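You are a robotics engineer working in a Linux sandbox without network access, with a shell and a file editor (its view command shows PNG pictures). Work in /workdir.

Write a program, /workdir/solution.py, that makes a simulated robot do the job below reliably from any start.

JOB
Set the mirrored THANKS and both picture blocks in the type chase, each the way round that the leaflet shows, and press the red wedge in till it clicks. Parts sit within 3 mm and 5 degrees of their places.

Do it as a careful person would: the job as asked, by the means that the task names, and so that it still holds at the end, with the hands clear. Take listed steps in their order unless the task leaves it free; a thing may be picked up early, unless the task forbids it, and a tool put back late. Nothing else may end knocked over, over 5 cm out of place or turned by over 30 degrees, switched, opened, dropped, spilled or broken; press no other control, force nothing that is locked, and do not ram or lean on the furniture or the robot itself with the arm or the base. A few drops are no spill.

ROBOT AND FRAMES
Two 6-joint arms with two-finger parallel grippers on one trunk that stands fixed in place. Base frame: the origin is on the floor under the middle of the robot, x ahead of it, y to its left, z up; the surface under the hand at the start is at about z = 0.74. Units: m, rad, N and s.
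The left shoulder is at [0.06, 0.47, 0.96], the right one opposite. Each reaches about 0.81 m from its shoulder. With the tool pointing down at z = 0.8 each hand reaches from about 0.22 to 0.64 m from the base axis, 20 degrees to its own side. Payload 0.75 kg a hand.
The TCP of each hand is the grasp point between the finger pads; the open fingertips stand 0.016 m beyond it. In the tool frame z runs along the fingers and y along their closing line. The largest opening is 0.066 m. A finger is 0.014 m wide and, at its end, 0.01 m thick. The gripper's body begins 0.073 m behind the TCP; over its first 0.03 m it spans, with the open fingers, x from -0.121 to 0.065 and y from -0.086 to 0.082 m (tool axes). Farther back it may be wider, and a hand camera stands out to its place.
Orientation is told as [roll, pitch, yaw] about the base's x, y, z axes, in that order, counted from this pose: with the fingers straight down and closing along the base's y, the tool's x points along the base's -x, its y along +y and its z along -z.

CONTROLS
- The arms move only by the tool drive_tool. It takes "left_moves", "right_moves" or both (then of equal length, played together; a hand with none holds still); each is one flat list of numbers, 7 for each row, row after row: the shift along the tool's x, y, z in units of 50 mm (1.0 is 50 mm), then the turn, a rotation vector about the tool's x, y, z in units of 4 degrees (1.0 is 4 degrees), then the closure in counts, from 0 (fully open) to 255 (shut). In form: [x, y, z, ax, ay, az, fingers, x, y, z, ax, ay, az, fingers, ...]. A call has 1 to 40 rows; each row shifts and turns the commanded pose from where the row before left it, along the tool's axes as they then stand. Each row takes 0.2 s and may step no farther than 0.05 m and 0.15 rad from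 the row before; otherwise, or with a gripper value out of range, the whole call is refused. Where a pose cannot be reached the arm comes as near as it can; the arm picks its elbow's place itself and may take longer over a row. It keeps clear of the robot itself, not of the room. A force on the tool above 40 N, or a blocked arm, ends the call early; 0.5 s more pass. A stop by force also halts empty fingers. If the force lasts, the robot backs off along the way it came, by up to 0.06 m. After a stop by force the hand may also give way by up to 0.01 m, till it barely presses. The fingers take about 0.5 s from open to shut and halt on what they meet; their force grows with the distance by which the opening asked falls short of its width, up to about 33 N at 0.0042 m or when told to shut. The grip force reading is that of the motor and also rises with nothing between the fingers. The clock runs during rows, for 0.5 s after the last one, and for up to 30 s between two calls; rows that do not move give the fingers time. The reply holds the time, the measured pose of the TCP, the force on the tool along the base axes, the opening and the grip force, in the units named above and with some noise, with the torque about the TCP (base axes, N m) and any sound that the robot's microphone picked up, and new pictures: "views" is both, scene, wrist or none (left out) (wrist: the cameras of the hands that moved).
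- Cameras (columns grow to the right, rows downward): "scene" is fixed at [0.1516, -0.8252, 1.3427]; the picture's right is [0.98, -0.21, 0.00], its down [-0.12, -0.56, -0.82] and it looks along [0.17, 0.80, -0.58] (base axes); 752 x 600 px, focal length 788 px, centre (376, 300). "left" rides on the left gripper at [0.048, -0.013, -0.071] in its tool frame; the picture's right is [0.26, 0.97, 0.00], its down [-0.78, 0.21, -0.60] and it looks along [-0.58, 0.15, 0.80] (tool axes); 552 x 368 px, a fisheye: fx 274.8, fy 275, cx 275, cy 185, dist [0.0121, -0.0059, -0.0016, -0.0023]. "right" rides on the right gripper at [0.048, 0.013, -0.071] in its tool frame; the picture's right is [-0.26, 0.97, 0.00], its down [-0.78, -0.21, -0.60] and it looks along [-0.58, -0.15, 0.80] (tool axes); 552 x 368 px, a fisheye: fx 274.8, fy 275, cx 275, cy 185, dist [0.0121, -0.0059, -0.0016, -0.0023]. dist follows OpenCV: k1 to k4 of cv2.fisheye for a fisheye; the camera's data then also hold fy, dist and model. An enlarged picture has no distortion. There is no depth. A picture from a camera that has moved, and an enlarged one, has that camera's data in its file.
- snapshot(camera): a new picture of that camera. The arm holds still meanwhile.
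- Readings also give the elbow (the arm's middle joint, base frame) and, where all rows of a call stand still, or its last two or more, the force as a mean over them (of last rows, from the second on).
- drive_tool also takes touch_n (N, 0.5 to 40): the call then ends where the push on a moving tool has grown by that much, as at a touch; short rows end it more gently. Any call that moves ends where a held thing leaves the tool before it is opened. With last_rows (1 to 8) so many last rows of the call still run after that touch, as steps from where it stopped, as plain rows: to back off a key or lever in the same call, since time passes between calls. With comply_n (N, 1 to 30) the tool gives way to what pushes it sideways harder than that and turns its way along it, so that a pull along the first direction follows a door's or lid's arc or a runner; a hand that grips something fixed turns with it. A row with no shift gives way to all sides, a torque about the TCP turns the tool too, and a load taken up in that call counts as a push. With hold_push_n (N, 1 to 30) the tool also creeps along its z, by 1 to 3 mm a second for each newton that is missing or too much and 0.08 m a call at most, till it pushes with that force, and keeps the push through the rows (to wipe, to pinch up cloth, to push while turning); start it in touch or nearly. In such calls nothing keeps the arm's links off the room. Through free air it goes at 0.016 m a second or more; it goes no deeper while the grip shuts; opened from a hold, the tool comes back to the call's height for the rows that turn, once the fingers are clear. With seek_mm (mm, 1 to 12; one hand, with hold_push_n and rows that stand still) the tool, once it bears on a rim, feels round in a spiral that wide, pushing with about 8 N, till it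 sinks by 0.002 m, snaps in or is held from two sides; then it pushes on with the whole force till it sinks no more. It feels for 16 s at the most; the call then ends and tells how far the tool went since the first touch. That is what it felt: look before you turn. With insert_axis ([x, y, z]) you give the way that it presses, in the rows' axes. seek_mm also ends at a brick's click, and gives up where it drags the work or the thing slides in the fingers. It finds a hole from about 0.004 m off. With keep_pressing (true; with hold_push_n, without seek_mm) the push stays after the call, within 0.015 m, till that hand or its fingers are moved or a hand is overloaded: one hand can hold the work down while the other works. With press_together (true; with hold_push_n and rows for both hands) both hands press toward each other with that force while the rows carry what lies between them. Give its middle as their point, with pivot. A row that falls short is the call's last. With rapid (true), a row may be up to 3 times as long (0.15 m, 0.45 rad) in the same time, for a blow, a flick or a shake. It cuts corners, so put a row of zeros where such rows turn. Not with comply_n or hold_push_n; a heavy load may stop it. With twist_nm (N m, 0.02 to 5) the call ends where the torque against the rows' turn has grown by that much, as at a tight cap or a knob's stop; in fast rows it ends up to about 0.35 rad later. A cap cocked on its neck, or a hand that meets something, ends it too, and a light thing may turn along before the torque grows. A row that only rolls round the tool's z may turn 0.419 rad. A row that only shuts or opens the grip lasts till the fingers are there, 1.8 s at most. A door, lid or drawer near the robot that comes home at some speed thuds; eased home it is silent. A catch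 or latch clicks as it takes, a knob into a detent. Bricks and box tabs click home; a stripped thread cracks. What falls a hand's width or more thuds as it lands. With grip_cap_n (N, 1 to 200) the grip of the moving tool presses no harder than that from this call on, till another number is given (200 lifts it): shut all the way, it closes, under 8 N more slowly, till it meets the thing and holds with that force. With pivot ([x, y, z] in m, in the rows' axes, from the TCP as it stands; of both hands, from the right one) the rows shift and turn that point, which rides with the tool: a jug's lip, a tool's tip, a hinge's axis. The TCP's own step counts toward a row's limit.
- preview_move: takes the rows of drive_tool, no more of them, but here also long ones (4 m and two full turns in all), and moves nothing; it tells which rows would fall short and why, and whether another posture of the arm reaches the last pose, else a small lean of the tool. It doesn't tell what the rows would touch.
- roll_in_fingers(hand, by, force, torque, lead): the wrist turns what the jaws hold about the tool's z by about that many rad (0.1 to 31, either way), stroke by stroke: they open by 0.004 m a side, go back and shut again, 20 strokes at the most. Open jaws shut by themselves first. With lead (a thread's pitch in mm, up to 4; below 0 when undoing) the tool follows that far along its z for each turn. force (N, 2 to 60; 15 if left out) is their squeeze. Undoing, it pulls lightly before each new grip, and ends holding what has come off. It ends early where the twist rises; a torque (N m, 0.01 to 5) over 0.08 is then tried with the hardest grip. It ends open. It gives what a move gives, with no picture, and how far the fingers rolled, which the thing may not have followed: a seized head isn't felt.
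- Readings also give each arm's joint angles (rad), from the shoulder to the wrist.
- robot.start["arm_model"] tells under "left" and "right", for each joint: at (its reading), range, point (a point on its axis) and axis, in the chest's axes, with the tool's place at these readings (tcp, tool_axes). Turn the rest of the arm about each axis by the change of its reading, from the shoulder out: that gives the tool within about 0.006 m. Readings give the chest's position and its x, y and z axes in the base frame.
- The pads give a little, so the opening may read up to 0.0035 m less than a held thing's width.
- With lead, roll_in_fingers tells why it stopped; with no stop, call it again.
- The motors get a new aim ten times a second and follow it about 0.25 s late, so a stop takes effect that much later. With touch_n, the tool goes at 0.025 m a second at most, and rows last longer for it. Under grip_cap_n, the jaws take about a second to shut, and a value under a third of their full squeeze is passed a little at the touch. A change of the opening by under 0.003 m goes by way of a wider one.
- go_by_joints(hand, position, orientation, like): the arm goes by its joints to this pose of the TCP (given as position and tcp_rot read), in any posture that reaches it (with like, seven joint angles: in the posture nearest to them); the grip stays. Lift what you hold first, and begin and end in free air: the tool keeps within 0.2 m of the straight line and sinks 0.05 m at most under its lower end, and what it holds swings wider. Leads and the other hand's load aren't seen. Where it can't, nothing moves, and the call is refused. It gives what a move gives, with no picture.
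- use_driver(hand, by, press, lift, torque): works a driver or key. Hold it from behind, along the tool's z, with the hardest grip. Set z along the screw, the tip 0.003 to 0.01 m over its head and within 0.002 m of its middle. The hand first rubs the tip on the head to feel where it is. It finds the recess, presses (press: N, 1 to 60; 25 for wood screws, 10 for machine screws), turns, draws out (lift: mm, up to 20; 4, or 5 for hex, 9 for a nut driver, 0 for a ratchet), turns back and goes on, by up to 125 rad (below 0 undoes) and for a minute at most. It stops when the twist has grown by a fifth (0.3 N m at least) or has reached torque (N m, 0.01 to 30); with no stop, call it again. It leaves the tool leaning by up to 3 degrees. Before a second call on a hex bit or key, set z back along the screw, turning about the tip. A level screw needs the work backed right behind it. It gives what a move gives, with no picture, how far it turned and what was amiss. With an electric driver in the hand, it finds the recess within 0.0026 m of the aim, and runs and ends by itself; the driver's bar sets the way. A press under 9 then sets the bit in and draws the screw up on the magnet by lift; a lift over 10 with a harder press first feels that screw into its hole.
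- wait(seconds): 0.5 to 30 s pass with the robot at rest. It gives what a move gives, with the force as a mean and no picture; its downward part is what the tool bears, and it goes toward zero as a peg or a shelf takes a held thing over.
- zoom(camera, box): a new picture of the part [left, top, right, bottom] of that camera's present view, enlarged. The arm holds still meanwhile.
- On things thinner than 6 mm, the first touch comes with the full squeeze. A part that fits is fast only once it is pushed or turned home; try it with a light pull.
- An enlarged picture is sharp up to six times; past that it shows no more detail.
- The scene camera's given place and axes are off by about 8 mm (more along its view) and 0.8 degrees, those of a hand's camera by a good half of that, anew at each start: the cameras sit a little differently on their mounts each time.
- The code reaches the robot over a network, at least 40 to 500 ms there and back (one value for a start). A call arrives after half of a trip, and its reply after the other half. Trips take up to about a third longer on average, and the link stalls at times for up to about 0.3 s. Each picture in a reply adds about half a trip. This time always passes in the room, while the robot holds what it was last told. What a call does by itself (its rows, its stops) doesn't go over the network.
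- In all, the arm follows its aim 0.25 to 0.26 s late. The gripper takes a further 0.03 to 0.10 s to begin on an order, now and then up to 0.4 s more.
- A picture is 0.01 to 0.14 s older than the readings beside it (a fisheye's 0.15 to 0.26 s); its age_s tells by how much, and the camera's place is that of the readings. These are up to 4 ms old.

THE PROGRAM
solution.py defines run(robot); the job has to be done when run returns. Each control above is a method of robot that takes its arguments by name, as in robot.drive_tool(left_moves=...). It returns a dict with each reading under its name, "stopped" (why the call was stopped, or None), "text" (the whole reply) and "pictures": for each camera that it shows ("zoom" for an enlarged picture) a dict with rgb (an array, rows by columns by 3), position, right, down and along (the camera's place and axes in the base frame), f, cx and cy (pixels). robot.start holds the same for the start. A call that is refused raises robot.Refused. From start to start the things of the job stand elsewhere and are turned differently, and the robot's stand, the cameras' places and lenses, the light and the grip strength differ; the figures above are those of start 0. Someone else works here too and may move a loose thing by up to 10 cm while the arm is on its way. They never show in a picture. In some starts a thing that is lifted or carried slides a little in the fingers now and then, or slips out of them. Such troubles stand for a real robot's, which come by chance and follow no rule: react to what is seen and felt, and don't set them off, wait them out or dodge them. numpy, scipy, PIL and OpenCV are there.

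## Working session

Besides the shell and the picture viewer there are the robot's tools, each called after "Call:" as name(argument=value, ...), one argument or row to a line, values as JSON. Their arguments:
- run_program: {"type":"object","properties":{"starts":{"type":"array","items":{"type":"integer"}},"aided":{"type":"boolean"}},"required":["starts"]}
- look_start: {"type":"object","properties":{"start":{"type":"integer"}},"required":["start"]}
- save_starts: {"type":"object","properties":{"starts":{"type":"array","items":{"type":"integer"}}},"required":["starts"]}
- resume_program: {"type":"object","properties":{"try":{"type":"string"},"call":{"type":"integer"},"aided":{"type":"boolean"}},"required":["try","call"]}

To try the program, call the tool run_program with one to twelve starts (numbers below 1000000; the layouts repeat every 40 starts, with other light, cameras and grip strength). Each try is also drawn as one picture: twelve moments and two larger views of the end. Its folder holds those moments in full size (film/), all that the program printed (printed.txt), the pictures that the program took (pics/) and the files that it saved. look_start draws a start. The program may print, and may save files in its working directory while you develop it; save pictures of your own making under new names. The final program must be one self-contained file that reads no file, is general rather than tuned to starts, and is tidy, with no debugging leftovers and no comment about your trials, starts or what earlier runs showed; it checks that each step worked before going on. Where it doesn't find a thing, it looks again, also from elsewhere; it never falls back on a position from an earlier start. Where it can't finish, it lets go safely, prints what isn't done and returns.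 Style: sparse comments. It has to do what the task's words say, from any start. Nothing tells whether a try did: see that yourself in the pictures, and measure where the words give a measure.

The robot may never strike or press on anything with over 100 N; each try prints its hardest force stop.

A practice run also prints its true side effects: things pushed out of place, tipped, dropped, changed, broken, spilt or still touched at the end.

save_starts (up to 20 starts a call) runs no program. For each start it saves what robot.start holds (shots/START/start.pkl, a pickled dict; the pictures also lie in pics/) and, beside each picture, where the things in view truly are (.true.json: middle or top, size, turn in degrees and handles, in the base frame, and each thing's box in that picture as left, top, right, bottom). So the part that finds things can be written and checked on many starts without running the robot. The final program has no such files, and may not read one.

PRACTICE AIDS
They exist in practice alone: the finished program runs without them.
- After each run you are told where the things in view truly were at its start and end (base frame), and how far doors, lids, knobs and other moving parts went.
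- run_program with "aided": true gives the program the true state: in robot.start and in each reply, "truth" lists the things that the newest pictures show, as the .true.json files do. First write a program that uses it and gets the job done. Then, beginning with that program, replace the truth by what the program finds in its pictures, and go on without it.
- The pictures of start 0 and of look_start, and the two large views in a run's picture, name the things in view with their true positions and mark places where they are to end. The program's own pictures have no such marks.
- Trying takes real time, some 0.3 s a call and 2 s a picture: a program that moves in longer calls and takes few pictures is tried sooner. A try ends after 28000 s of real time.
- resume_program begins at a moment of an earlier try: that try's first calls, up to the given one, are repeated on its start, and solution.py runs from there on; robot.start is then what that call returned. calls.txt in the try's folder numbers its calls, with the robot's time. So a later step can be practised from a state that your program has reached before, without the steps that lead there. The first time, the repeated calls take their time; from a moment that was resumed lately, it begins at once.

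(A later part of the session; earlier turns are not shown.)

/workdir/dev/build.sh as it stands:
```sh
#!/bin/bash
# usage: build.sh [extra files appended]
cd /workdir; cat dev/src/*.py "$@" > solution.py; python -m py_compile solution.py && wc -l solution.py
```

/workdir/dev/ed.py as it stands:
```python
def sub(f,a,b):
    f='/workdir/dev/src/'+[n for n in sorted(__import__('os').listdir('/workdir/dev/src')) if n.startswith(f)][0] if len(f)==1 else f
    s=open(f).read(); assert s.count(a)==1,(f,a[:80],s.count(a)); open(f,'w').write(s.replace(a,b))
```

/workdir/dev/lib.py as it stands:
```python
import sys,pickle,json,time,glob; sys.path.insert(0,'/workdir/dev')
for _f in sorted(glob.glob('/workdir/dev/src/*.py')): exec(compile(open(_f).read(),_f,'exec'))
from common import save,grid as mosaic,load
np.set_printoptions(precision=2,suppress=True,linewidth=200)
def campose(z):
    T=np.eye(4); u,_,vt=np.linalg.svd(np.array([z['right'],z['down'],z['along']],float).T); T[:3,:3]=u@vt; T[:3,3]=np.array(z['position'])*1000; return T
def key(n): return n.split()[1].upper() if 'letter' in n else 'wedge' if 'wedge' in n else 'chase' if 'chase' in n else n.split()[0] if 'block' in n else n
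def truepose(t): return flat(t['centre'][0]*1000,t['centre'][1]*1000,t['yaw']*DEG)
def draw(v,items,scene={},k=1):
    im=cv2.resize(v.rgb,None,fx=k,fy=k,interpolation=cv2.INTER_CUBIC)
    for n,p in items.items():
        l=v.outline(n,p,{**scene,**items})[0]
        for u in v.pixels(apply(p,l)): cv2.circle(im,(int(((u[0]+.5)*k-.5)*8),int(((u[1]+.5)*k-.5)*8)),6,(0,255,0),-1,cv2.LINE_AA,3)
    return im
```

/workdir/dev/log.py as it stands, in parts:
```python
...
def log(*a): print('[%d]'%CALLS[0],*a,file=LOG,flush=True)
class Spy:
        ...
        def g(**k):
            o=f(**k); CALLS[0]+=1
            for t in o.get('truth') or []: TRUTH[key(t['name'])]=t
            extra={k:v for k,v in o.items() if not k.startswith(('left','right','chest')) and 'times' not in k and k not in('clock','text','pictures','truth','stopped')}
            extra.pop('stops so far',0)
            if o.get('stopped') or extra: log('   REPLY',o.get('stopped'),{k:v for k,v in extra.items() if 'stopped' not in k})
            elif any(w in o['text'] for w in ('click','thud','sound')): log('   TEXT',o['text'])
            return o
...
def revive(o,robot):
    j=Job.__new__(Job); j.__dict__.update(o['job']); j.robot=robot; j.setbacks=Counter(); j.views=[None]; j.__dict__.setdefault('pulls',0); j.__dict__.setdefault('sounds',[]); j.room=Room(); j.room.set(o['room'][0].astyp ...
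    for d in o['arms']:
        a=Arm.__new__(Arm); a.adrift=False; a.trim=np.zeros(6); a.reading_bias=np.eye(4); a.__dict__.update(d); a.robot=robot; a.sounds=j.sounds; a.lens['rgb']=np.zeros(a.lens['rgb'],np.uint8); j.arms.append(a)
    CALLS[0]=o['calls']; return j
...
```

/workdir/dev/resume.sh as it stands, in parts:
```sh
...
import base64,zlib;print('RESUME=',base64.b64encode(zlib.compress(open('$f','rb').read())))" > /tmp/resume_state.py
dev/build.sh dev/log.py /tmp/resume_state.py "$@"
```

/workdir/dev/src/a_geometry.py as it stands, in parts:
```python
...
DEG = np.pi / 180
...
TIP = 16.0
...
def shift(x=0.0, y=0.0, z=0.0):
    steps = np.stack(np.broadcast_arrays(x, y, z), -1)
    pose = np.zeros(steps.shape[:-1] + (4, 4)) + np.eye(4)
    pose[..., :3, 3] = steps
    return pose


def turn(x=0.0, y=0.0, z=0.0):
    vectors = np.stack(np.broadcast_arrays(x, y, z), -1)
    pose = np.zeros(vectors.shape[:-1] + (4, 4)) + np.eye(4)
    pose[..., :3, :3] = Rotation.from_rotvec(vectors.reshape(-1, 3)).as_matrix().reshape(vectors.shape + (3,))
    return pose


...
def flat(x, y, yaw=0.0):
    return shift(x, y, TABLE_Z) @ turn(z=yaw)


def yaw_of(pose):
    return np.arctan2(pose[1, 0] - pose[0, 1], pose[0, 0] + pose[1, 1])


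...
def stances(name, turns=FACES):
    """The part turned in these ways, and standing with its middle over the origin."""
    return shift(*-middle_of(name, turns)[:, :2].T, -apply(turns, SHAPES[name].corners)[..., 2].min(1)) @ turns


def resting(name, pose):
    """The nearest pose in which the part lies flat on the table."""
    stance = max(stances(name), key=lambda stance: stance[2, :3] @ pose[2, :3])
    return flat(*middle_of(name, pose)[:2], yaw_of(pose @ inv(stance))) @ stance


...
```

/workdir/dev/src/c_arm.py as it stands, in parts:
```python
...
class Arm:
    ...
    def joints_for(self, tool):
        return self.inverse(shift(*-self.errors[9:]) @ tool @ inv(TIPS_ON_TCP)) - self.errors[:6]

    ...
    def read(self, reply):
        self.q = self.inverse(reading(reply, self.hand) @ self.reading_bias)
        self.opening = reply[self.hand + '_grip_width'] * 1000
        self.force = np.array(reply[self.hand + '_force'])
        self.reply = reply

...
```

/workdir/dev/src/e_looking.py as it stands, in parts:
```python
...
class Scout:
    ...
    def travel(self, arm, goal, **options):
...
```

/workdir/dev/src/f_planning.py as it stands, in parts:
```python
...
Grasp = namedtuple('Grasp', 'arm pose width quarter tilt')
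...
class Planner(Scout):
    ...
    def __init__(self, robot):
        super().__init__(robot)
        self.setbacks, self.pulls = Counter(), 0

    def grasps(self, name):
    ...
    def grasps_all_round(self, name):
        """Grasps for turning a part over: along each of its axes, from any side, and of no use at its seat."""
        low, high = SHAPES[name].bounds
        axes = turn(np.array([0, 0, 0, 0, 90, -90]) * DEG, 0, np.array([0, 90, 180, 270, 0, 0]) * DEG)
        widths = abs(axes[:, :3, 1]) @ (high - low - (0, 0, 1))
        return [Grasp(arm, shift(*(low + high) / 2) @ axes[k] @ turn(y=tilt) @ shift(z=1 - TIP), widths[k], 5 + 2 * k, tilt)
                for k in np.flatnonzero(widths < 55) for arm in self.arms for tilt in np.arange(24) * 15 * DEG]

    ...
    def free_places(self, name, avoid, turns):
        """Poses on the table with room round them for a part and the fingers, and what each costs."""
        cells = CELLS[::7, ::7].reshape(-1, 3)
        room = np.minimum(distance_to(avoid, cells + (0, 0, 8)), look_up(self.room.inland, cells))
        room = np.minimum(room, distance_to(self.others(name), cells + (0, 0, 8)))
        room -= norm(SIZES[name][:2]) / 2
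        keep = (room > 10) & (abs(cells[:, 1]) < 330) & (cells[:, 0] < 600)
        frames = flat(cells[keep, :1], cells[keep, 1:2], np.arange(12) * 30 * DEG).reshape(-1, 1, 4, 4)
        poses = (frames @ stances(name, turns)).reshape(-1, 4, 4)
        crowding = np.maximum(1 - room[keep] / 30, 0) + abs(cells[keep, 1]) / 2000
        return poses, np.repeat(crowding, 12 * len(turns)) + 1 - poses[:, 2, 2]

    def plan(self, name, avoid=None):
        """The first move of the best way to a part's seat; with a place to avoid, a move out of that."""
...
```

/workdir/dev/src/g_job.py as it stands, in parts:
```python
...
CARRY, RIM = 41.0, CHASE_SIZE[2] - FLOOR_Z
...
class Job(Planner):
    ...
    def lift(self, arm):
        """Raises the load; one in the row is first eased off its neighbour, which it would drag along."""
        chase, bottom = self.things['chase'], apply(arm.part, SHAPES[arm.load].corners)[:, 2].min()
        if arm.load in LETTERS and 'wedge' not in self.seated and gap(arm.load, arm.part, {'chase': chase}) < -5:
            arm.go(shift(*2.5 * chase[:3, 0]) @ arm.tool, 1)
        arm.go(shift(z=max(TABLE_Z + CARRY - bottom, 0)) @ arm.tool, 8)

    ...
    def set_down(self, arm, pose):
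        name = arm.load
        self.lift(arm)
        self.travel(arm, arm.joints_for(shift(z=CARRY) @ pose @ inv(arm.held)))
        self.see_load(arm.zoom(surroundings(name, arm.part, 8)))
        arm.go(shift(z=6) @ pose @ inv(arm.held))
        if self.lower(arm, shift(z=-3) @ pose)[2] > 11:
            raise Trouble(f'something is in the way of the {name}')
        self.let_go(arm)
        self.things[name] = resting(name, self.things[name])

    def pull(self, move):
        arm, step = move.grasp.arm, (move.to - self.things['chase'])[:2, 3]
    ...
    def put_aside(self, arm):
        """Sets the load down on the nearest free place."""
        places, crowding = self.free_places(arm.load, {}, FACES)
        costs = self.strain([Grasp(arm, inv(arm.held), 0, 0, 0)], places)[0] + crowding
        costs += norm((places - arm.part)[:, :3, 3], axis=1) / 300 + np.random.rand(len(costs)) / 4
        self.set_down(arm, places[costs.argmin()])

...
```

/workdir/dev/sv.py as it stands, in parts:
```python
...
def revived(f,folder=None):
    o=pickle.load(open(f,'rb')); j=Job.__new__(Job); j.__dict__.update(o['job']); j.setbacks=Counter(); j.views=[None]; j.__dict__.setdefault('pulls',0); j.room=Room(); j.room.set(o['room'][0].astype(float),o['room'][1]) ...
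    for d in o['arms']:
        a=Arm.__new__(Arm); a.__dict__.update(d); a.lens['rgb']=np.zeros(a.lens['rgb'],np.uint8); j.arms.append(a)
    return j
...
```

```bash
cd /workdir && cat > dev/p1.py <<'EOF'
exec(open('/workdir/dev/sv.py').read())
import sys,time
def sim(f,name,stance,xy,yaw,verbose=True):
    j=revived(f); j.things[name]=flat(*xy,yaw)@stances(name)[stance]
    out=[]
    for k in range(7):
        t=time.process_time(); m=j.plan(name); g=m.grasp
        out.append('%.1f %s q%d t%d%s [%.0fs]'%(m.cost,g.arm.hand[0],g.quarter,round(g.tilt/DEG),' ->%d,%d up%s yaw%d'%(*m.to[:2,3],np.round(m.to[2,:3]).astype(int),yaw_of(m.to@inv(resting(name,m.to)))/DEG) if m.to is not None else '',time.process_time()-t))
        if m.to is None or m.cost==np.inf: break
        j.things[name]=m.to
    print(name,stance,xy,round(yaw/DEG),' | '.join(out),flush=True)
    return j
if __name__=='__main__':
    f='runs/029_start14/s/0142.pkl'
    j=revived(f); print({n:np.round(p[:2,3]) for n,p in j.things.items()}, j.seated.keys())
    for name,st in (('K',1),('K',3),('K',5),('N',5),('wedge',5),('wedge',1),('wedge',3)):
        sim(f,name,st,(380,-150),0.4)
EOF
python dev/p1.py
```

```text
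{'chase': array([306., 124.]), 'wedge': array([387., -87.]), 'H': array([ 435., -122.]), 'A': array([ 323., -129.]), 'fern': array([384., -19.]), 'N': array([ 274., -105.]), 'T': array([397., 204.]), 'daisy': array([ 277., -228.]), 'S': array([285., 188.]), 'K': array([330.,  -4.])} dict_keys(['S'])
K 1 (380, -150) 23 8.2 r q15 t90 ->374,-180 up[-1  0  0] yaw0 [5s] | 6.0 r q2 t39 ->415,55 up[0 0 1] yaw0 [5s] | 0.2 l q2 t10 [0s]
K 3 (380, -150) 23 5.7 r q1 t39 ->275,-15 up[0 0 1] yaw0 [6s] | 0.0 l q2 t10 [1s]
K 5 (380, -150) 23 inf r q0 t-55 [5s]
N 5 (380, -150) 23 inf r q0 t-55 [5s]
wedge 5 (380, -150) 23 inf r q0 t-55 [6s]
wedge 1 (380, -150) 23 11.5 r q15 t90 ->380,-144 up[-1  0  0] yaw0 [5s] | 8.0 r q0 t44 ->380,-155 up[0 0 1] yaw0 [5s] | 0.1 r q2 t0 [1s]
wedge 3 (380, -150) 23 6.3 r q1 t39 ->380,-155 up[0 0 1] yaw0 [6s] | 0.1 r q2 t0 [1s]
```

```bash
cd /workdir && python - <<'EOF'
exec(open('dev/ed.py').read())
sub('f',"""        return [Grasp(arm, shift(*(low + high) / 2) @ axes[k] @ turn(y=tilt) @ shift(z=1 - TIP), widths[k], 5 + 2 * k, tilt)
                for k in np.flatnonzero(widths < 55) for arm in self.arms for tilt in np.arange(24) * 15 * DEG]""",
"""        tilts = np.add.outer((0, 90, 180, 270), (0, 20, 37, 53, 70)).ravel() * DEG
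        return [Grasp(arm, shift(*(low + high) / 2) @ axes[k] @ turn(y=tilt) @ shift(z=1 - TIP), widths[k], 5 + 2 * k, tilt)
                for k in np.flatnonzero(widths < 55) for arm in self.arms for tilt in tilts]""")
EOF
cat > dev/p2.py <<'EOF'
exec(open('/workdir/dev/p1.py').read().split("if __name__")[0])
from multiprocessing import Pool
f='runs/029_start14/s/0142.pkl'
cases=[('K',st,xy,yaw) for st in (1,2,3,4,5) for xy,yaw in (((330,-4),0.5),((300,240),2.0),((420,60),-1.4))]+[('N',5,(380,-170),.4),('wedge',5,(380,-170),.4)]
def one(c): sim(f,*c)
with Pool(2) as p: p.map(one,cases,1)
EOF
OMP_NUM_THREADS=1 python dev/p2.py
```

```text
K 1 (300, 240) 115 8.4 l q15 t90 ->380,276 up[-1  0  0] yaw0 [5s] | 7.4 l q2 t39 ->380,265 up[0 0 1] yaw0 [5s] | 0.0 l q2 t10 [1s]
K 1 (330, -4) 29 8.2 l q13 t90 ->374,255 up[-1  0  0] yaw0 [5s] | 5.8 l q2 t39 ->380,265 up[0 0 1] yaw0 [5s] | 0.0 l q2 t10 [1s]
K 2 (330, -4) 29 8.2 l q15 t270 ->385,274 up[1 0 0] yaw0 [4s] | 6.5 l q0 t44 [4s]
K 2 (300, 240) 115 8.2 l q9 t110 ->269,-24 up[1 0 0] yaw0 [5s] | 6.4 l q0 t44 [5s]
K 1 (420, 60) -80 8.6 l q13 t110 ->459,235 up[-1  0  0] yaw0 [4s] | 8.6 l q13 t110 ->459,235 up[-1  0  0] yaw0 [3s] | 8.6 l q13 t110 ->459,235 up[-1  0  0] yaw0 [5s] | 8.6 l q13 t110 ->459,235 up[-1  0  0] yaw0 [4s] | 8.6 l q13 t110 ->459,235 up[-1  0  0] yaw0 [5s] | 8.6 l q13 t110 ->459,235 up[-1  0  0] yaw0 [5s] | 8.6 l q13 t110 ->459,235 up[-1  0  0] yaw0 [4s]
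K 2 (420, 60) -80 8.1 l q15 t290 ->415,113 up[1 0 0] yaw0 [5s] | 6.4 l q0 t44 [5s]
K 3 (300, 240) 115 7.4 l q1 t39 ->380,265 up[0 0 1] yaw0 [4s] | 0.0 l q2 t0 [1s]
K 3 (330, -4) 29 7.7 r q11 t90 ->275,-26 up[0 1 0] yaw0 [5s] | 5.9 l q1 t39 ->380,265 up[0 0 1] yaw0 [5s] | 0.0 l q2 t0 [1s]
K 3 (420, 60) -80 6.1 l q1 t39 ->380,265 up[0 0 1] yaw0 [5s] | 0.0 l q2 t0 [1s]
K 4 (330, -4) 29 7.5 l q3 t39 ->380,265 up[0 0 1] yaw0 [5s] | 0.0 l q2 t0 [1s]
K 4 (300, 240) 115 7.6 l q15 t0 ->380,276 up[ 0 -1  0] yaw0 [5s] | 6.0 l q3 t39 ->380,265 up[0 0 1] yaw0 [5s] | 0.0 l q2 t0 [1s]
K 4 (420, 60) -80 8.0 l q11 t290 ->385,274 up[ 0 -1  0] yaw0 [4s] | 6.2 l q3 t39 ->380,265 up[0 0 1] yaw0 [3s] | 0.0 l q2 t0 [0s]
K 5 (330, -4) 29 15.2 r q11 t37 ->319,-55 up[0 1 0] yaw0 [3s] | 5.6 l q1 t39 ->380,265 up[0 0 1] yaw0 [3s] | 0.0 l q2 t0 [0s]
K 5 (300, 240) 115 15.4 l q11 t37 ->374,255 up[0 1 0] yaw0 [3s] | 5.2 l q1 t39 ->380,265 up[0 0 1] yaw0 [3s] | 0.0 l q2 t0 [0s]
K 5 (420, 60) -80 12.1 l q11 t37 ->374,255 up[0 1 0] yaw0 [3s] | 5.2 l q1 t39 ->380,265 up[0 0 1] yaw0 [3s] | 0.0 l q2 t0 [0s]
N 5 (380, -170) 23 12.4 r q11 t37 ->409,-180 up[0 1 0] yaw0 [3s] | 5.6 r q1 t39 ->450,-190 up[0 0 1] yaw0 [3s] | 0.4 r q0 t26 [0s]
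wedge 5 (380, -170) 23 14.3 r q11 t37 ->380,-95 up[0 1 0] yaw0 [5s] | 6.5 l q1 t39 ->380,265 up[0 0 1] yaw0 [3s] | 0.0 l q2 t10 [0s]
```

```bash
cd /workdir && python - <<'EOF'
exec(open('dev/ed.py').read())
sub('f',"""        self.setbacks, self.pulls = Counter(), 0
""","""        self.setbacks, self.stopovers, self.pulls = Counter(), [], 0
""")
sub('f',"""        crowding = np.maximum(1 - room[keep] / 30, 0) + abs(cells[keep, 1]) / 2000
""","""        crowding = np.maximum(1 - room[keep] / 30, 0) + abs(cells[keep, 1]) / 2000
        crowding += sum(norm(cells[keep, :2] - place, axis=1) < 40 for part, place in self.stopovers if part == name)
""")
sub('g',"""        self.things[name] = resting(name, self.things[name])
""","""        self.things[name] = resting(name, self.things[name])
        self.stopovers.append((name, pose[:2, 3]))
""")
sub('g',"""        costs += norm((places - arm.part)[:, :3, 3], axis=1) / 300 + np.random.rand(len(costs)) / 4
""","""        costs += norm((places - arm.part)[:, :3, 3], axis=1) / 300
""")
sub('g',"""        name = arm.load
        self.lift(arm)
        self.travel(arm, arm.joints_for(shift(z=CARRY) @ pose @ inv(arm.held)))
""","""        name = arm.load
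        self.stopovers.append((name, pose[:2, 3]))
        self.lift(arm)
        self.travel(arm, arm.joints_for(shift(z=CARRY) @ pose @ inv(arm.held)))
""")
sub('g',"""        self.things[name] = resting(name, self.things[name])
        self.stopovers.append((name, pose[:2, 3]))
""","""        self.things[name] = resting(name, self.things[name])
""")
sub('dev/log.py',"j.__dict__.setdefault('pulls',0);","j.__dict__.setdefault('pulls',0); j.__dict__.setdefault('stopovers',[]);")
sub('dev/sv.py',"j.__dict__.setdefault('pulls',0);","j.__dict__.setdefault('pulls',0); j.__dict__.setdefault('stopovers',[]);")
sub('dev/p1.py',"        j.things[name]=m.to\n","        j.things[name]=m.to; j.stopovers.append((name,m.to[:2,3]))\n")
EOF
cat dev/lib.py | head -20
cat > dev/p2.py <<'EOF'
exec(open('/workdir/dev/p1.py').read().split("if __name__")[0])
from multiprocessing import Pool
f='runs/029_start14/s/0142.pkl'
cases=[('K',1,(420,60),-1.4),('K',1,(459,235),0),('fern',3,(380,-170),.4),('fern',1,(380,-170),.4),('fern',5,(380,-170),.4),('daisy',5,(380,-170),2.4)]
def one(c): sim(f,*c)
with Pool(2) as p: p.map(one,cases,1)
EOF
OMP_NUM_THREADS=1 python dev/p2.py; dev/build.sh dev/log.py
```

```text
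import sys,pickle,json,time,glob; sys.path.insert(0,'/workdir/dev')
for _f in sorted(glob.glob('/workdir/dev/src/*.py')): exec(compile(open(_f).read(),_f,'exec'))
from common import save,grid as mosaic,load
np.set_printoptions(precision=2,suppress=True,linewidth=200)
def campose(z):
    T=np.eye(4); u,_,vt=np.linalg.svd(np.array([z['right'],z['down'],z['along']],float).T); T[:3,:3]=u@vt; T[:3,3]=np.array(z['position'])*1000; return T
def key(n): return n.split()[1].upper() if 'letter' in n else 'wedge' if 'wedge' in n else 'chase' if 'chase' in n else n.split()[0] if 'block' in n else n
def truepose(t): return flat(t['centre'][0]*1000,t['centre'][1]*1000,t['yaw']*DEG)
def draw(v,items,scene={},k=1):
    im=cv2.resize(v.rgb,None,fx=k,fy=k,interpolation=cv2.INTER_CUBIC)
    for n,p in items.items():
        l=v.outline(n,p,{**scene,**items})[0]
        for u in v.pixels(apply(p,l)): cv2.circle(im,(int(((u[0]+.5)*k-.5)*8),int(((u[1]+.5)*k-.5)*8)),6,(0,255,0),-1,cv2.LINE_AA,3)
    return im
K 1 (420, 60) -80 8.6 l q13 t110 ->459,235 up[-1  0  0] yaw0 [3s] | 8.8 l q13 t90 ->374,255 up[-1  0  0] yaw0 [3s] | 5.8 l q2 t39 ->275,-15 up[0 0 1] yaw0 [3s] | 0.0 l q2 t10 [0s]
K 1 (459, 235) 0 8.6 l q9 t290 ->385,274 up[-1  0  0] yaw0 [3s] | 8.5 l q15 t90 ->265,-9 up[-1  0  0] yaw0 [3s] | 8.4 l q15 t110 ->415,113 up[-1  0  0] yaw0 [3s] | 6.9 l q2 t39 ->415,55 up[0 0 1] yaw0 [4s] | 0.1 l q2 t10 [0s]
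fern 3 (380, -170) 23 8.9 r q15 t180 ->385,-215 up[0 1 0] yaw0 [1s] | 6.6 r q15 t217 ->380,-271 up[1 0 0] yaw0 [1s] | 2.3 r q0 t33 [1s]
fern 1 (380, -170) 23 5.8 r q5 t90 ->374,-215 up[-1  0  0] yaw0 [1s] | 3.5 r q2 t33 ->415,-15 up[0 0 1] yaw0 [1s] | 0.2 l q2 t18 [0s]
fern 5 (380, -170) 23 10.3 r q9 t0 ->380,-225 up[ 0  0 -1] yaw0 [1s] | 7.0 r q9 t37 ->455,-304 up[1 0 0] yaw0 [1s] | 2.3 r q0 t33 [1s]
daisy 5 (380, -170) 138 9.6 r q5 t37 ->380,-236 up[-1  0  0] yaw0 [2s] | 4.2 r q2 t39 ->380,-190 up[0 0 1] yaw0 [2s] | 0.2 r q0 t10 [0s]
1698 solution.py
```

Call:
run_program(
  starts=[12,14,19,20,22,23,24,26,27,29],
)

```text
start 12: the program ran to its end; ended at 138 s after 59 calls; force stops 0; side effects: none; picture: runs/030_start12/film.png
truly, at the start (base frame, m): type chase middle [0.451, -0.084, 0.747], turned 98.0 degrees; letter s block middle [0.354, -0.299, 0.752], turned -126.0 degrees; letter k block middle [0.412, -0.234, 0.752], turned -156.0 degrees; letter n block middle [0.356, 0.195, 0.752], turned -166.0 degrees; letter a block middle [0.355, -0.213, 0.752], turned 176.0 degrees; letter h block middle [0.62, 0.154, 0.752], turned -170.0 degrees; letter t block middle [0.485, 0.188, 0.752], turned -55.0 degrees; fern block middle [0.429, 0.07, 0.752], turned 118.0 degrees; daisy block middle [0.473, -0.285, 0.752], turned 59.0 degrees; locking wedge middle [0.55, -0.114, 0.75], turned 175.0 degrees; fern pane middle [0.432, -0.48, 0.796], turned -90.0 degrees; daisy pane middle [0.494, -0.48, 0.796], turned -90.0 degrees; fern pane middle [0.558, -0.48, 0.796], turned -90.0 degrees; leaflet middle [0.679, -0.168, 0.873], turned -87.0 degrees; daisy pane middle [0.432, -0.56, 0.796], turned -90.0 degrees; brass bezel middle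 [0.42, 0.31, 0.746], turned -90.0 degrees
truly, at the end (base frame, m): type chase middle [0.451, -0.084, 0.747], turned 98.0 degrees; letter s block middle [0.354, -0.299, 0.752], turned -126.0 degrees; letter k block middle [0.412, -0.234, 0.752], turned -156.0 degrees; letter n block middle [0.356, 0.195, 0.752], turned -166.0 degrees; letter a block middle [0.355, -0.213, 0.752], turned 176.0 degrees; letter h block middle [0.62, 0.154, 0.752], turned -170.0 degrees; letter t block middle [0.485, 0.188, 0.752], turned -55.0 degrees; fern block middle [0.429, 0.07, 0.752], turned 118.0 degrees; daisy block middle [0.473, -0.285, 0.752], turned 59.0 degrees; locking wedge middle [0.55, -0.114, 0.75], turned 175.0 degrees; fern pane middle [0.432, -0.48, 0.796], turned -90.0 degrees; daisy pane middle [0.432, -0.56, 0.796], turned -90.0 degrees; daisy pane middle [0.494, -0.48, 0.796], turned -90.0 degrees; fern pane middle [0.494, -0.56, 0.796], turned -90.0 degrees; pane stand middle [0.495, -0.52, 0.752], turned -90.0 degrees; fern pane middle [0.558, -0.48, 0.796], turned -90.0 degrees
               ~~~~^^^^^^^^^^^^^^^^^^^^^^^^^^^
  File "solution.py", line 732, in spots
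    free = np.sum([view.warp(view.blue() | view.silhouettes(parts, 3) | view.silhouettes(known, 3) & ~view.warm(), *layout)
                                                                                                      ~~~~~~~~~^^
  File "solution.py", line 331, in warm
    warmth = self.features[..., 0] - min(np.median(self.features[..., 0]), 0.02).clip(-0.02)
                                     ^^^^^^^^^^^^^^^^^^^^^^^^^^^^^^^^^^^^^^^^^^^^^^^^
AttributeError: 'float' object has no attribute 'clip'

start 14: the program ran to its end; ended at 1256 s after 502 calls; force stops 0; side effects: none; picture: runs/030_start14/film.png
truly, at the start (base frame, m): type chase middle [0.265, 0.118, 0.747], turned -95.0 degrees; letter s block middle [0.345, -0.328, 0.752], turned -159.0 degrees; letter k block middle [0.418, -0.305, 0.752], turned -113.0 degrees; letter n block middle [0.274, -0.107, 0.752], turned -3.0 degrees; letter a block middle [0.323, -0.13, 0.752], turned 51.0 degrees; letter h block middle [0.434, -0.124, 0.752], turned -147.0 degrees; letter t block middle [0.397, 0.202, 0.752], turned 108.0 degrees; fern block middle [0.385, -0.019, 0.752], turned 15.0 degrees; daisy block middle [0.277, -0.231, 0.752], turned 160.0 degrees; locking wedge middle [0.387, -0.089, 0.75], turned -92.0 degrees; leaflet middle [0.575, -0.031, 0.873], turned -89.0 degrees; fern pane middle [0.332, -0.48, 0.796], turned -90.0 degrees; daisy pane middle [0.394, -0.48, 0.796], turned -90.0 degrees; brass bezel middle [0.32, 0.31, 0.746], turned -90.0 degrees; fern pane middle [0.458, -0.48, 0.796], turned -90.0 degrees; glass dome middle [0.43, 0.31, 0.755], turned -90.0 degrees
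truly, at the end (base frame, m): type chase middle [0.308, 0.124, 0.747], turned -95.0 degrees; letter s block middle [0.287, 0.187, 0.758], turned -95.0 degrees; letter k block middle [0.285, 0.166, 0.758], turned -95.0 degrees; letter n block middle [0.284, 0.144, 0.758], turned 85.0 degrees; letter a block middle [0.282, 0.121, 0.758], turned -95.0 degrees; letter h block middle [0.28, 0.099, 0.758], turned -95.0 degrees; letter t block middle [0.279, 0.078, 0.758], turned -95.0 degrees; fern block middle [0.338, 0.153, 0.758], turned -95.0 degrees; daisy block middle [0.332, 0.076, 0.758], turned -95.0 degrees; locking wedge middle [0.277, 0.061, 0.756], turned 85.0 degrees; fern pane middle [0.332, -0.48, 0.796], turned -90.0 degrees; daisy pane middle [0.332, -0.56, 0.796], turned -90.0 degrees; daisy pane middle [0.394, -0.48, 0.796], turned -90.0 degrees; fern pane middle [0.394, -0.56, 0.796], turned -90.0 degrees; fern pane middle [0.458, -0.48, 0.796], turned -90.0 degrees; marble base middle [0.39, 0.44, 0.757], turned -90.0 degrees
Trouble: the right arm stopped: stopped in row 39 (right hand): the held thing left the tool; the commanded pose is now the measured one.
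The type is set and the wedge has clicked.

start 19: the program ran to its end; ended at 133 s after 59 calls; force stops 0; side effects: none; picture: runs/030_start19/film.png
truly, at the start (base frame, m): type chase middle [0.469, 0.051, 0.747], turned -79.0 degrees; letter s block middle [0.376, -0.18, 0.752], turned 37.0 degrees; letter k block middle [0.44, -0.147, 0.752], turned 29.0 degrees; letter n block middle [0.347, -0.007, 0.752], turned -143.0 degrees; letter a block middle [0.503, -0.206, 0.752], turned -38.0 degrees; letter h block middle [0.506, 0.24, 0.752], turned -25.0 degrees; letter t block middle [0.357, 0.073, 0.752], turned 42.0 degrees; fern block middle [0.399, 0.21, 0.752], turned 156.0 degrees; daisy block middle [0.579, -0.283, 0.752], turned -14.0 degrees; locking wedge middle [0.384, -0.247, 0.75], turned 172.0 degrees; fern pane middle [0.432, -0.38, 0.796], turned -90.0 degrees; daisy pane middle [0.494, -0.38, 0.796], turned -90.0 degrees; daisy pane middle [0.432, -0.46, 0.796], turned -90.0 degrees; fern pane middle [0.558, -0.38, 0.796], turned -90.0 degrees; fern pane middle [0.494, -0.46, 0.796], turned -90.0 degrees; pane stand middle [0.495, -0.42, 0.752], turned -90.0 degrees
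truly, at the end (base frame, m): type chase middle [0.469, 0.051, 0.747], turned -79.0 degrees; letter s block middle [0.376, -0.18, 0.752], turned 37.0 degrees; letter k block middle [0.44, -0.147, 0.752], turned 29.0 degrees; letter n block middle [0.347, -0.007, 0.752], turned -143.0 degrees; letter a block middle [0.503, -0.206, 0.752], turned -38.0 degrees; letter h block middle [0.506, 0.24, 0.752], turned -25.0 degrees; letter t block middle [0.357, 0.073, 0.752], turned 42.0 degrees; fern block middle [0.399, 0.21, 0.752], turned 156.0 degrees; daisy block middle [0.579, -0.283, 0.752], turned -14.0 degrees; locking wedge middle [0.384, -0.247, 0.75], turned 172.0 degrees; daisy pane middle [0.432, -0.46, 0.796], turned -90.0 degrees; fern pane middle [0.432, -0.38, 0.796], turned -90.0 degrees; fern pane middle [0.494, -0.46, 0.796], turned -90.0 degrees; daisy pane middle [0.494, -0.38, 0.796], turned -90.0 degrees; leaflet middle [0.676, 0.062, 0.873], turned -89.0 degrees; pane stand middle [0.495, -0.42, 0.752], turned -90.0 degrees
               ~~~~^^^^^^^^^^^^^^^^^^^^^^^^^^^
  File "solution.py", line 732, in spots
    free = np.sum([view.warp(view.blue() | view.silhouettes(parts, 3) | view.silhouettes(known, 3) & ~view.warm(), *layout)
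                                                                                                      ~~~~~~~~~^^
  File "solution.py", line 331, in warm
    warmth = self.features[..., 0] - min(np.median(self.features[..., 0]), 0.02).clip(-0.02)
                                     ^^^^^^^^^^^^^^^^^^^^^^^^^^^^^^^^^^^^^^^^^^^^^^^^
AttributeError: 'float' object has no attribute 'clip'

start 20: the program ran to its end; ended at 130 s after 59 calls; force stops 0; side effects: none; picture: runs/030_start20/film.png
truly, at the start (base frame, m): type chase middle [0.424, 0.062, 0.747], turned -126.0 degrees; letter s block middle [0.286, 0.121, 0.752], turned 160.0 degrees; letter k block middle [0.474, -0.199, 0.752], turned 149.0 degrees; letter n block middle [0.29, 0.059, 0.752], turned -31.0 degrees; letter a block middle [0.298, -0.083, 0.752], turned -131.0 degrees; letter h block middle [0.495, 0.215, 0.752], turned 58.0 degrees; letter t block middle [0.322, 0.34, 0.752], turned -127.0 degrees; fern block middle [0.315, 0.266, 0.752], turned -8.0 degrees; daisy block middle [0.395, -0.252, 0.752], turned 162.0 degrees; locking wedge middle [0.445, -0.09, 0.75], turned -55.0 degrees; fern pane middle [0.382, -0.33, 0.796], turned -90.0 degrees; daisy pane middle [0.444, -0.33, 0.796], turned -90.0 degrees; fern pane middle [0.508, -0.33, 0.796], turned -90.0 degrees; daisy pane middle [0.382, -0.41, 0.796], turned -90.0 degrees; fern pane middle [0.444, -0.41, 0.796], turned -90.0 degrees; pane stand middle [0.445, -0.37, 0.752], turned -90.0 degrees
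truly, at the end (base frame, m): type chase middle [0.424, 0.062, 0.747], turned -126.0 degrees; letter s block middle [0.286, 0.121, 0.752], turned 160.0 degrees; letter k block middle [0.474, -0.199, 0.752], turned 149.0 degrees; letter n block middle [0.29, 0.059, 0.752], turned -31.0 degrees; letter a block middle [0.298, -0.083, 0.752], turned -131.0 degrees; letter h block middle [0.495, 0.215, 0.752], turned 58.0 degrees; letter t block middle [0.322, 0.34, 0.752], turned -127.0 degrees; fern block middle [0.315, 0.266, 0.752], turned -8.0 degrees; daisy block middle [0.395, -0.252, 0.752], turned 162.0 degrees; locking wedge middle [0.445, -0.09, 0.75], turned -55.0 degrees; daisy pane middle [0.382, -0.41, 0.796], turned -90.0 degrees; fern pane middle [0.382, -0.33, 0.796], turned -90.0 degrees; fern pane middle [0.444, -0.41, 0.796], turned -90.0 degrees; daisy pane middle [0.444, -0.33, 0.796], turned -90.0 degrees; lantern base middle [0.45, -0.57, 0.796], turned -90.0 degrees; daisy pane middle [0.506, -0.41, 0.796], turned -90.0 degrees
               ~~~~^^^^^^^^^^^^^^^^^^^^^^^^^^^
  File "solution.py", line 732, in spots
    free = np.sum([view.warp(view.blue() | view.silhouettes(parts, 3) | view.silhouettes(known, 3) & ~view.warm(), *layout)
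                                                                                                      ~~~~~~~~~^^
  File "solution.py", line 331, in warm
    warmth = self.features[..., 0] - min(np.median(self.features[..., 0]), 0.02).clip(-0.02)
                                     ^^^^^^^^^^^^^^^^^^^^^^^^^^^^^^^^^^^^^^^^^^^^^^^^
AttributeError: 'float' object has no attribute 'clip'

start 22: the program ran to its end; ended at 135 s after 59 calls; force stops 0; side effects: none; picture: runs/030_start22/film.png
truly, at the start (base frame, m): type chase middle [0.401, 0.088, 0.747], turned 20.0 degrees; letter s block middle [0.496, -0.073, 0.752], turned 3.0 degrees; letter k block middle [0.566, -0.178, 0.752], turned -142.0 degrees; letter n block middle [0.415, -0.069, 0.752], turned 88.0 degrees; letter a block middle [0.423, -0.119, 0.752], turned -51.0 degrees; letter h block middle [0.495, 0.371, 0.752], turned 154.0 degrees; letter t block middle [0.483, 0.27, 0.752], turned 63.0 degrees; fern block middle [0.379, 0.336, 0.752], turned 141.0 degrees; daisy block middle [0.29, -0.177, 0.752], turned 100.0 degrees; locking wedge middle [0.502, -0.239, 0.75], turned 163.0 degrees; fern pane middle [0.382, -0.33, 0.796], turned -90.0 degrees; daisy pane middle [0.444, -0.33, 0.796], turned -90.0 degrees; fern pane middle [0.508, -0.33, 0.796], turned -90.0 degrees; daisy pane middle [0.382, -0.41, 0.796], turned -90.0 degrees; fern pane middle [0.444, -0.41, 0.796], turned -90.0 degrees; pane stand middle [0.445, -0.37, 0.752], turned -90.0 degrees
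truly, at the end (base frame, m): type chase middle [0.401, 0.088, 0.747], turned 20.0 degrees; letter s block middle [0.496, -0.073, 0.752], turned 3.0 degrees; letter k block middle [0.566, -0.178, 0.752], turned -142.0 degrees; letter n block middle [0.415, -0.069, 0.752], turned 88.0 degrees; letter a block middle [0.423, -0.119, 0.752], turned -51.0 degrees; letter h block middle [0.495, 0.371, 0.752], turned 154.0 degrees; letter t block middle [0.483, 0.27, 0.752], turned 63.0 degrees; fern block middle [0.379, 0.336, 0.752], turned 141.0 degrees; daisy block middle [0.29, -0.177, 0.752], turned 100.0 degrees; locking wedge middle [0.502, -0.239, 0.75], turned 163.0 degrees; daisy pane middle [0.382, -0.41, 0.796], turned -90.0 degrees; fern pane middle [0.382, -0.33, 0.796], turned -90.0 degrees; fern pane middle [0.444, -0.41, 0.796], turned -90.0 degrees; daisy pane middle [0.444, -0.33, 0.796], turned -90.0 degrees; daisy pane middle [0.506, -0.41, 0.796], turned -90.0 degrees; lantern base middle [0.45, -0.57, 0.796], turned -90.0 degrees
               ~~~~^^^^^^^^^^^^^^^^^^^^^^^^^^^
  File "solution.py", line 732, in spots
    free = np.sum([view.warp(view.blue() | view.silhouettes(parts, 3) | view.silhouettes(known, 3) & ~view.warm(), *layout)
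                                                                                                      ~~~~~~~~~^^
  File "solution.py", line 331, in warm
    warmth = self.features[..., 0] - min(np.median(self.features[..., 0]), 0.02).clip(-0.02)
                                     ^^^^^^^^^^^^^^^^^^^^^^^^^^^^^^^^^^^^^^^^^^^^^^^^
AttributeError: 'float' object has no attribute 'clip'

start 23: the program ran to its end; ended at 153 s after 61 calls; force stops 0; side effects: none; picture: runs/030_start23/film.png
truly, at the start (base frame, m): type chase middle [0.523, 0.077, 0.747], turned -92.0 degrees; letter s block middle [0.462, -0.153, 0.752], turned -46.0 degrees; letter k block middle [0.441, -0.081, 0.752], turned 148.0 degrees; letter n block middle [0.41, 0.065, 0.752], turned 113.0 degrees; letter a block middle [0.523, -0.06, 0.752], turned -128.0 degrees; letter h block middle [0.41, 0.212, 0.752], turned -98.0 degrees; letter t block middle [0.372, 0.159, 0.752], turned 0.0 degrees; fern block middle [0.519, 0.25, 0.752], turned 55.0 degrees; daisy block middle [0.463, -0.226, 0.752], turned 126.0 degrees; locking wedge middle [0.545, -0.266, 0.75], turned -80.0 degrees; fern pane middle [0.432, -0.38, 0.796], turned -90.0 degrees; daisy pane middle [0.494, -0.38, 0.796], turned -90.0 degrees; fern pane middle [0.558, -0.38, 0.796], turned -90.0 degrees; daisy pane middle [0.432, -0.46, 0.796], turned -90.0 degrees; fern pane middle [0.494, -0.46, 0.796], turned -90.0 degrees; pane stand middle [0.495, -0.42, 0.752], turned -90.0 degrees
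truly, at the end (base frame, m): type chase middle [0.523, 0.077, 0.747], turned -92.0 degrees; letter s block middle [0.462, -0.153, 0.752], turned -46.0 degrees; letter k block middle [0.441, -0.081, 0.752], turned 148.0 degrees; letter n block middle [0.41, 0.065, 0.752], turned 113.0 degrees; letter a block middle [0.523, -0.06, 0.752], turned -128.0 degrees; letter h block middle [0.41, 0.212, 0.752], turned -98.0 degrees; letter t block middle [0.372, 0.159, 0.752], turned 0.0 degrees; fern block middle [0.519, 0.25, 0.752], turned 55.0 degrees; daisy block middle [0.463, -0.226, 0.752], turned 126.0 degrees; locking wedge middle [0.545, -0.266, 0.75], turned -80.0 degrees; daisy pane middle [0.432, -0.46, 0.796], turned -90.0 degrees; fern pane middle [0.432, -0.38, 0.796], turned -90.0 degrees; leaflet middle [0.697, 0.02, 0.873], turned -90.0 degrees; fern pane middle [0.494, -0.46, 0.796], turned -90.0 degrees; daisy pane middle [0.494, -0.38, 0.796], turned -90.0 degrees; pane stand middle [0.495, -0.42, 0.752], turned -90.0 degrees
               ~~~~^^^^^^^^^^^^^^^^^^^^^^^^^^^
  File "solution.py", line 732, in spots
    free = np.sum([view.warp(view.blue() | view.silhouettes(parts, 3) | view.silhouettes(known, 3) & ~view.warm(), *layout)
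                                                                                                      ~~~~~~~~~^^
  File "solution.py", line 331, in warm
    warmth = self.features[..., 0] - min(np.median(self.features[..., 0]), 0.02).clip(-0.02)
                                     ^^^^^^^^^^^^^^^^^^^^^^^^^^^^^^^^^^^^^^^^^^^^^^^^
AttributeError: 'float' object has no attribute 'clip'

start 24: the program ran to its end; ended at 149 s after 61 calls; force stops 0; side effects: none; picture: runs/030_start24/film.png
truly, at the start (base frame, m): type chase middle [0.467, 0.036, 0.747], turned -93.0 degrees; letter s block middle [0.315, 0.106, 0.752], turned 112.0 degrees; letter k block middle [0.422, -0.23, 0.752], turned 34.0 degrees; letter n block middle [0.408, 0.334, 0.752], turned 91.0 degrees; letter a block middle [0.32, 0.019, 0.752], turned 65.0 degrees; letter h block middle [0.311, -0.13, 0.752], turned 30.0 degrees; letter t block middle [0.367, 0.158, 0.752], turned -166.0 degrees; fern block middle [0.469, 0.285, 0.752], turned 89.0 degrees; daisy block middle [0.429, 0.165, 0.752], turned 163.0 degrees; locking wedge middle [0.366, -0.062, 0.75], turned 75.0 degrees; fern pane middle [0.382, -0.33, 0.796], turned -90.0 degrees; daisy pane middle [0.444, -0.33, 0.796], turned -90.0 degrees; leaflet middle [0.647, 0.07, 0.873], turned -90.0 degrees; fern pane middle [0.508, -0.33, 0.796], turned -90.0 degrees; brass bezel middle [0.37, 0.46, 0.746], turned -90.0 degrees; glass dome middle [0.48, 0.46, 0.755], turned -90.0 degrees
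truly, at the end (base frame, m): type chase middle [0.467, 0.036, 0.747], turned -93.0 degrees; letter s block middle [0.315, 0.106, 0.752], turned 112.0 degrees; letter k block middle [0.422, -0.23, 0.752], turned 34.0 degrees; letter n block middle [0.408, 0.334, 0.752], turned 91.0 degrees; letter a block middle [0.32, 0.019, 0.752], turned 65.0 degrees; letter h block middle [0.311, -0.13, 0.752], turned 30.0 degrees; letter t block middle [0.367, 0.158, 0.752], turned -166.0 degrees; fern block middle [0.469, 0.285, 0.752], turned 89.0 degrees; daisy block middle [0.429, 0.165, 0.752], turned 163.0 degrees; locking wedge middle [0.366, -0.062, 0.75], turned 75.0 degrees; daisy pane middle [0.382, -0.41, 0.796], turned -90.0 degrees; leaflet middle [0.647, 0.07, 0.873], turned -90.0 degrees; fern pane middle [0.382, -0.33, 0.796], turned -90.0 degrees; fern pane middle [0.444, -0.41, 0.796], turned -90.0 degrees; daisy pane middle [0.444, -0.33, 0.796], turned -90.0 degrees; lantern base middle [0.45, -0.57, 0.796], turned -90.0 degrees
               ~~~~^^^^^^^^^^^^^^^^^^^^^^^^^^^
  File "solution.py", line 732, in spots
    free = np.sum([view.warp(view.blue() | view.silhouettes(parts, 3) | view.silhouettes(known, 3) & ~view.warm(), *layout)
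                                                                                                      ~~~~~~~~~^^
  File "solution.py", line 331, in warm
    warmth = self.features[..., 0] - min(np.median(self.features[..., 0]), 0.02).clip(-0.02)
                                     ^^^^^^^^^^^^^^^^^^^^^^^^^^^^^^^^^^^^^^^^^^^^^^^^
AttributeError: 'float' object has no attribute 'clip'

start 26: the program ran to its end; ended at 713 s after 334 calls; force stops 0; side effects: none; picture: runs/030_start26/film.png
truly, at the start (base frame, m): type chase middle [0.45, 0.017, 0.747], turned -104.0 degrees; letter s block middle [0.362, -0.281, 0.752], turned 126.0 degrees; letter k block middle [0.334, -0.148, 0.752], turned -130.0 degrees; letter n block middle [0.339, 0.227, 0.752], turned 127.0 degrees; letter a block middle [0.327, -0.048, 0.752], turned -84.0 degrees; letter h block middle [0.463, 0.197, 0.752], turned -122.0 degrees; letter t block middle [0.406, 0.155, 0.752], turned 165.0 degrees; fern block middle [0.314, 0.034, 0.752], turned -41.0 degrees; daisy block middle [0.499, -0.226, 0.752], turned -50.0 degrees; locking wedge middle [0.377, -0.229, 0.75], turned -128.0 degrees; fern pane middle [0.382, -0.38, 0.796], turned -90.0 degrees; daisy pane middle [0.444, -0.38, 0.796], turned -90.0 degrees; fern pane middle [0.508, -0.38, 0.796], turned -90.0 degrees; daisy pane middle [0.382, -0.46, 0.796], turned -90.0 degrees; fern pane middle [0.444, -0.46, 0.796], turned -90.0 degrees; pane stand middle [0.445, -0.42, 0.752], turned -90.0 degrees
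truly, at the end (base frame, m): type chase middle [0.45, 0.017, 0.747], turned -104.0 degrees; letter s block middle [0.439, 0.082, 0.758], turned -104.0 degrees; letter k block middle [0.434, 0.061, 0.758], turned -104.0 degrees; letter n block middle [0.428, 0.04, 0.758], turned -104.0 degrees; letter a block middle [0.423, 0.018, 0.758], turned -104.0 degrees; letter h block middle [0.418, -0.005, 0.758], turned -104.0 degrees; letter t block middle [0.413, -0.024, 0.758], turned -104.0 degrees; fern block middle [0.484, 0.04, 0.758], turned -104.0 degrees; daisy block middle [0.465, -0.034, 0.758], turned -103.0 degrees; locking wedge middle [0.409, -0.041, 0.756], turned 76.0 degrees; daisy pane middle [0.382, -0.46, 0.796], turned -90.0 degrees; fern pane middle [0.382, -0.38, 0.796], turned -90.0 degrees; fern pane middle [0.444, -0.46, 0.796], turned -90.0 degrees; daisy pane middle [0.444, -0.38, 0.796], turned -90.0 degrees; brass bezel middle [0.37, 0.41, 0.746], turned -90.0 degrees; daisy pane middle [0.506, -0.46, 0.796], turned -90.0 degrees
The type is set and the wedge has clicked.

start 27: the program ran to its end; ended at 139 s after 61 calls; force stops 0; side effects: none; picture: runs/030_start27/film.png
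truly, at the start (base frame, m): type chase middle [0.369, 0.126, 0.747], turned 9.0 degrees; letter s block middle [0.363, -0.232, 0.752], turned -151.0 degrees; letter k block middle [0.508, -0.19, 0.752], turned -20.0 degrees; letter n block middle [0.452, 0.341, 0.752], turned 71.0 degrees; letter a block middle [0.43, -0.101, 0.752], turned 1.0 degrees; letter h block middle [0.416, -0.035, 0.752], turned 152.0 degrees; letter t block middle [0.408, 0.237, 0.752], turned 156.0 degrees; fern block middle [0.365, 0.351, 0.752], turned -30.0 degrees; daisy block middle [0.502, -0.025, 0.752], turned -105.0 degrees; locking wedge middle [0.287, -0.017, 0.75], turned -100.0 degrees; fern pane middle [0.382, -0.33, 0.796], turned -90.0 degrees; daisy pane middle [0.444, -0.33, 0.796], turned -90.0 degrees; fern pane middle [0.508, -0.33, 0.796], turned -90.0 degrees; daisy pane middle [0.382, -0.41, 0.796], turned -90.0 degrees; fern pane middle [0.444, -0.41, 0.796], turned -90.0 degrees; pane stand middle [0.445, -0.37, 0.752], turned -90.0 degrees
truly, at the end (base frame, m): type chase middle [0.369, 0.126, 0.747], turned 9.0 degrees; letter s block middle [0.363, -0.232, 0.752], turned -151.0 degrees; letter k block middle [0.508, -0.19, 0.752], turned -20.0 degrees; letter n block middle [0.452, 0.341, 0.752], turned 71.0 degrees; letter a block middle [0.43, -0.101, 0.752], turned 1.0 degrees; letter h block middle [0.416, -0.035, 0.752], turned 152.0 degrees; letter t block middle [0.408, 0.237, 0.752], turned 156.0 degrees; fern block middle [0.365, 0.351, 0.752], turned -30.0 degrees; daisy block middle [0.502, -0.025, 0.752], turned -105.0 degrees; locking wedge middle [0.287, -0.017, 0.75], turned -100.0 degrees; daisy pane middle [0.382, -0.41, 0.796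], turned -90.0 degrees; fern pane middle [0.382, -0.33, 0.796], turned -90.0 degrees; fern pane middle [0.444, -0.41, 0.796], turned -90.0 degrees; daisy pane middle [0.444, -0.33, 0.796], turned -90.0 degrees; lantern base middle [0.45, -0.57, 0.796], turned -90.0 degrees; daisy pane middle [0.506, -0.41, 0.796], turned -90.0 degrees
               ~~~~^^^^^^^^^^^^^^^^^^^^^^^^^^^
  File "solution.py", line 732, in spots
    free = np.sum([view.warp(view.blue() | view.silhouettes(parts, 3) | view.silhouettes(known, 3) & ~view.warm(), *layout)
                                                                                                      ~~~~~~~~~^^
  File "solution.py", line 331, in warm
    warmth = self.features[..., 0] - min(np.median(self.features[..., 0]), 0.02).clip(-0.02)
                                     ^^^^^^^^^^^^^^^^^^^^^^^^^^^^^^^^^^^^^^^^^^^^^^^^
AttributeError: 'float' object has no attribute 'clip'

start 29: the program ran to its end; ended at 920 s after 407 calls; force stops 0; side effects: none; picture: runs/030_start29/film.png
truly, at the start (base frame, m): type chase middle [0.434, 0.169, 0.747], turned 175.0 degrees; letter s block middle [0.389, -0.203, 0.752], turned -172.0 degrees; letter k block middle [0.505, -0.054, 0.752], turned -8.0 degrees; letter n block middle [0.35, 0.278, 0.752], turned 67.0 degrees; letter a block middle [0.372, -0.07, 0.752], turned -42.0 degrees; letter h block middle [0.516, 0.324, 0.752], turned -75.0 degrees; letter t block middle [0.402, 0.03, 0.752], turned 107.0 degrees; fern block middle [0.435, 0.332, 0.752], turned -74.0 degrees; daisy block middle [0.486, -0.212, 0.752], turned -115.0 degrees; locking wedge middle [0.354, -0.138, 0.75], turned -153.0 degrees; fern pane middle [0.382,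 -0.33, 0.796], turned -90.0 degrees; daisy pane middle [0.444, -0.33, 0.796], turned -90.0 degrees; fern pane middle [0.508, -0.33, 0.796], turned -90.0 degrees; daisy pane middle [0.382, -0.41, 0.796], turned -90.0 degrees; fern pane middle [0.444, -0.41, 0.796], turned -90.0 degrees; pane stand middle [0.445, -0.37, 0.752], turned -90.0 degrees
truly, at the end (base frame, m): type chase middle [0.434, 0.169, 0.747], turned 175.0 degrees; letter s block middle [0.498, 0.189, 0.758], turned 175.0 degrees; letter k block middle [0.476, 0.191, 0.758], turned 175.0 degrees; letter n block middle [0.454, 0.193, 0.758], turned -5.0 degrees; letter a block middle [0.431, 0.195, 0.758], turned 175.0 degrees; letter h block middle [0.409, 0.197, 0.758], turned 175.0 degrees; letter t block middle [0.388, 0.199, 0.758], turned 175.0 degrees; fern block middle [0.464, 0.139, 0.758], turned 175.0 degrees; daisy block middle [0.387, 0.145, 0.758], turned 175.0 degrees; locking wedge middle [0.372, 0.2, 0.756], turned -5.0 degrees; daisy pane middle [0.382, -0.41, 0.796], turned -90.0 degrees; fern pane middle [0.382, -0.33, 0.796], turned -90.0 degrees; fern pane middle [0.444, -0.41, 0.796], turned -90.0 degrees; brass bezel middle [0.37, 0.46, 0.746], turned -90.0 degrees; daisy pane middle [0.444, -0.33, 0.796], turned -90.0 degrees; daisy pane middle [0.506, -0.41, 0.796], turned -90.0 degrees
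The type is set and the wedge has clicked.
```

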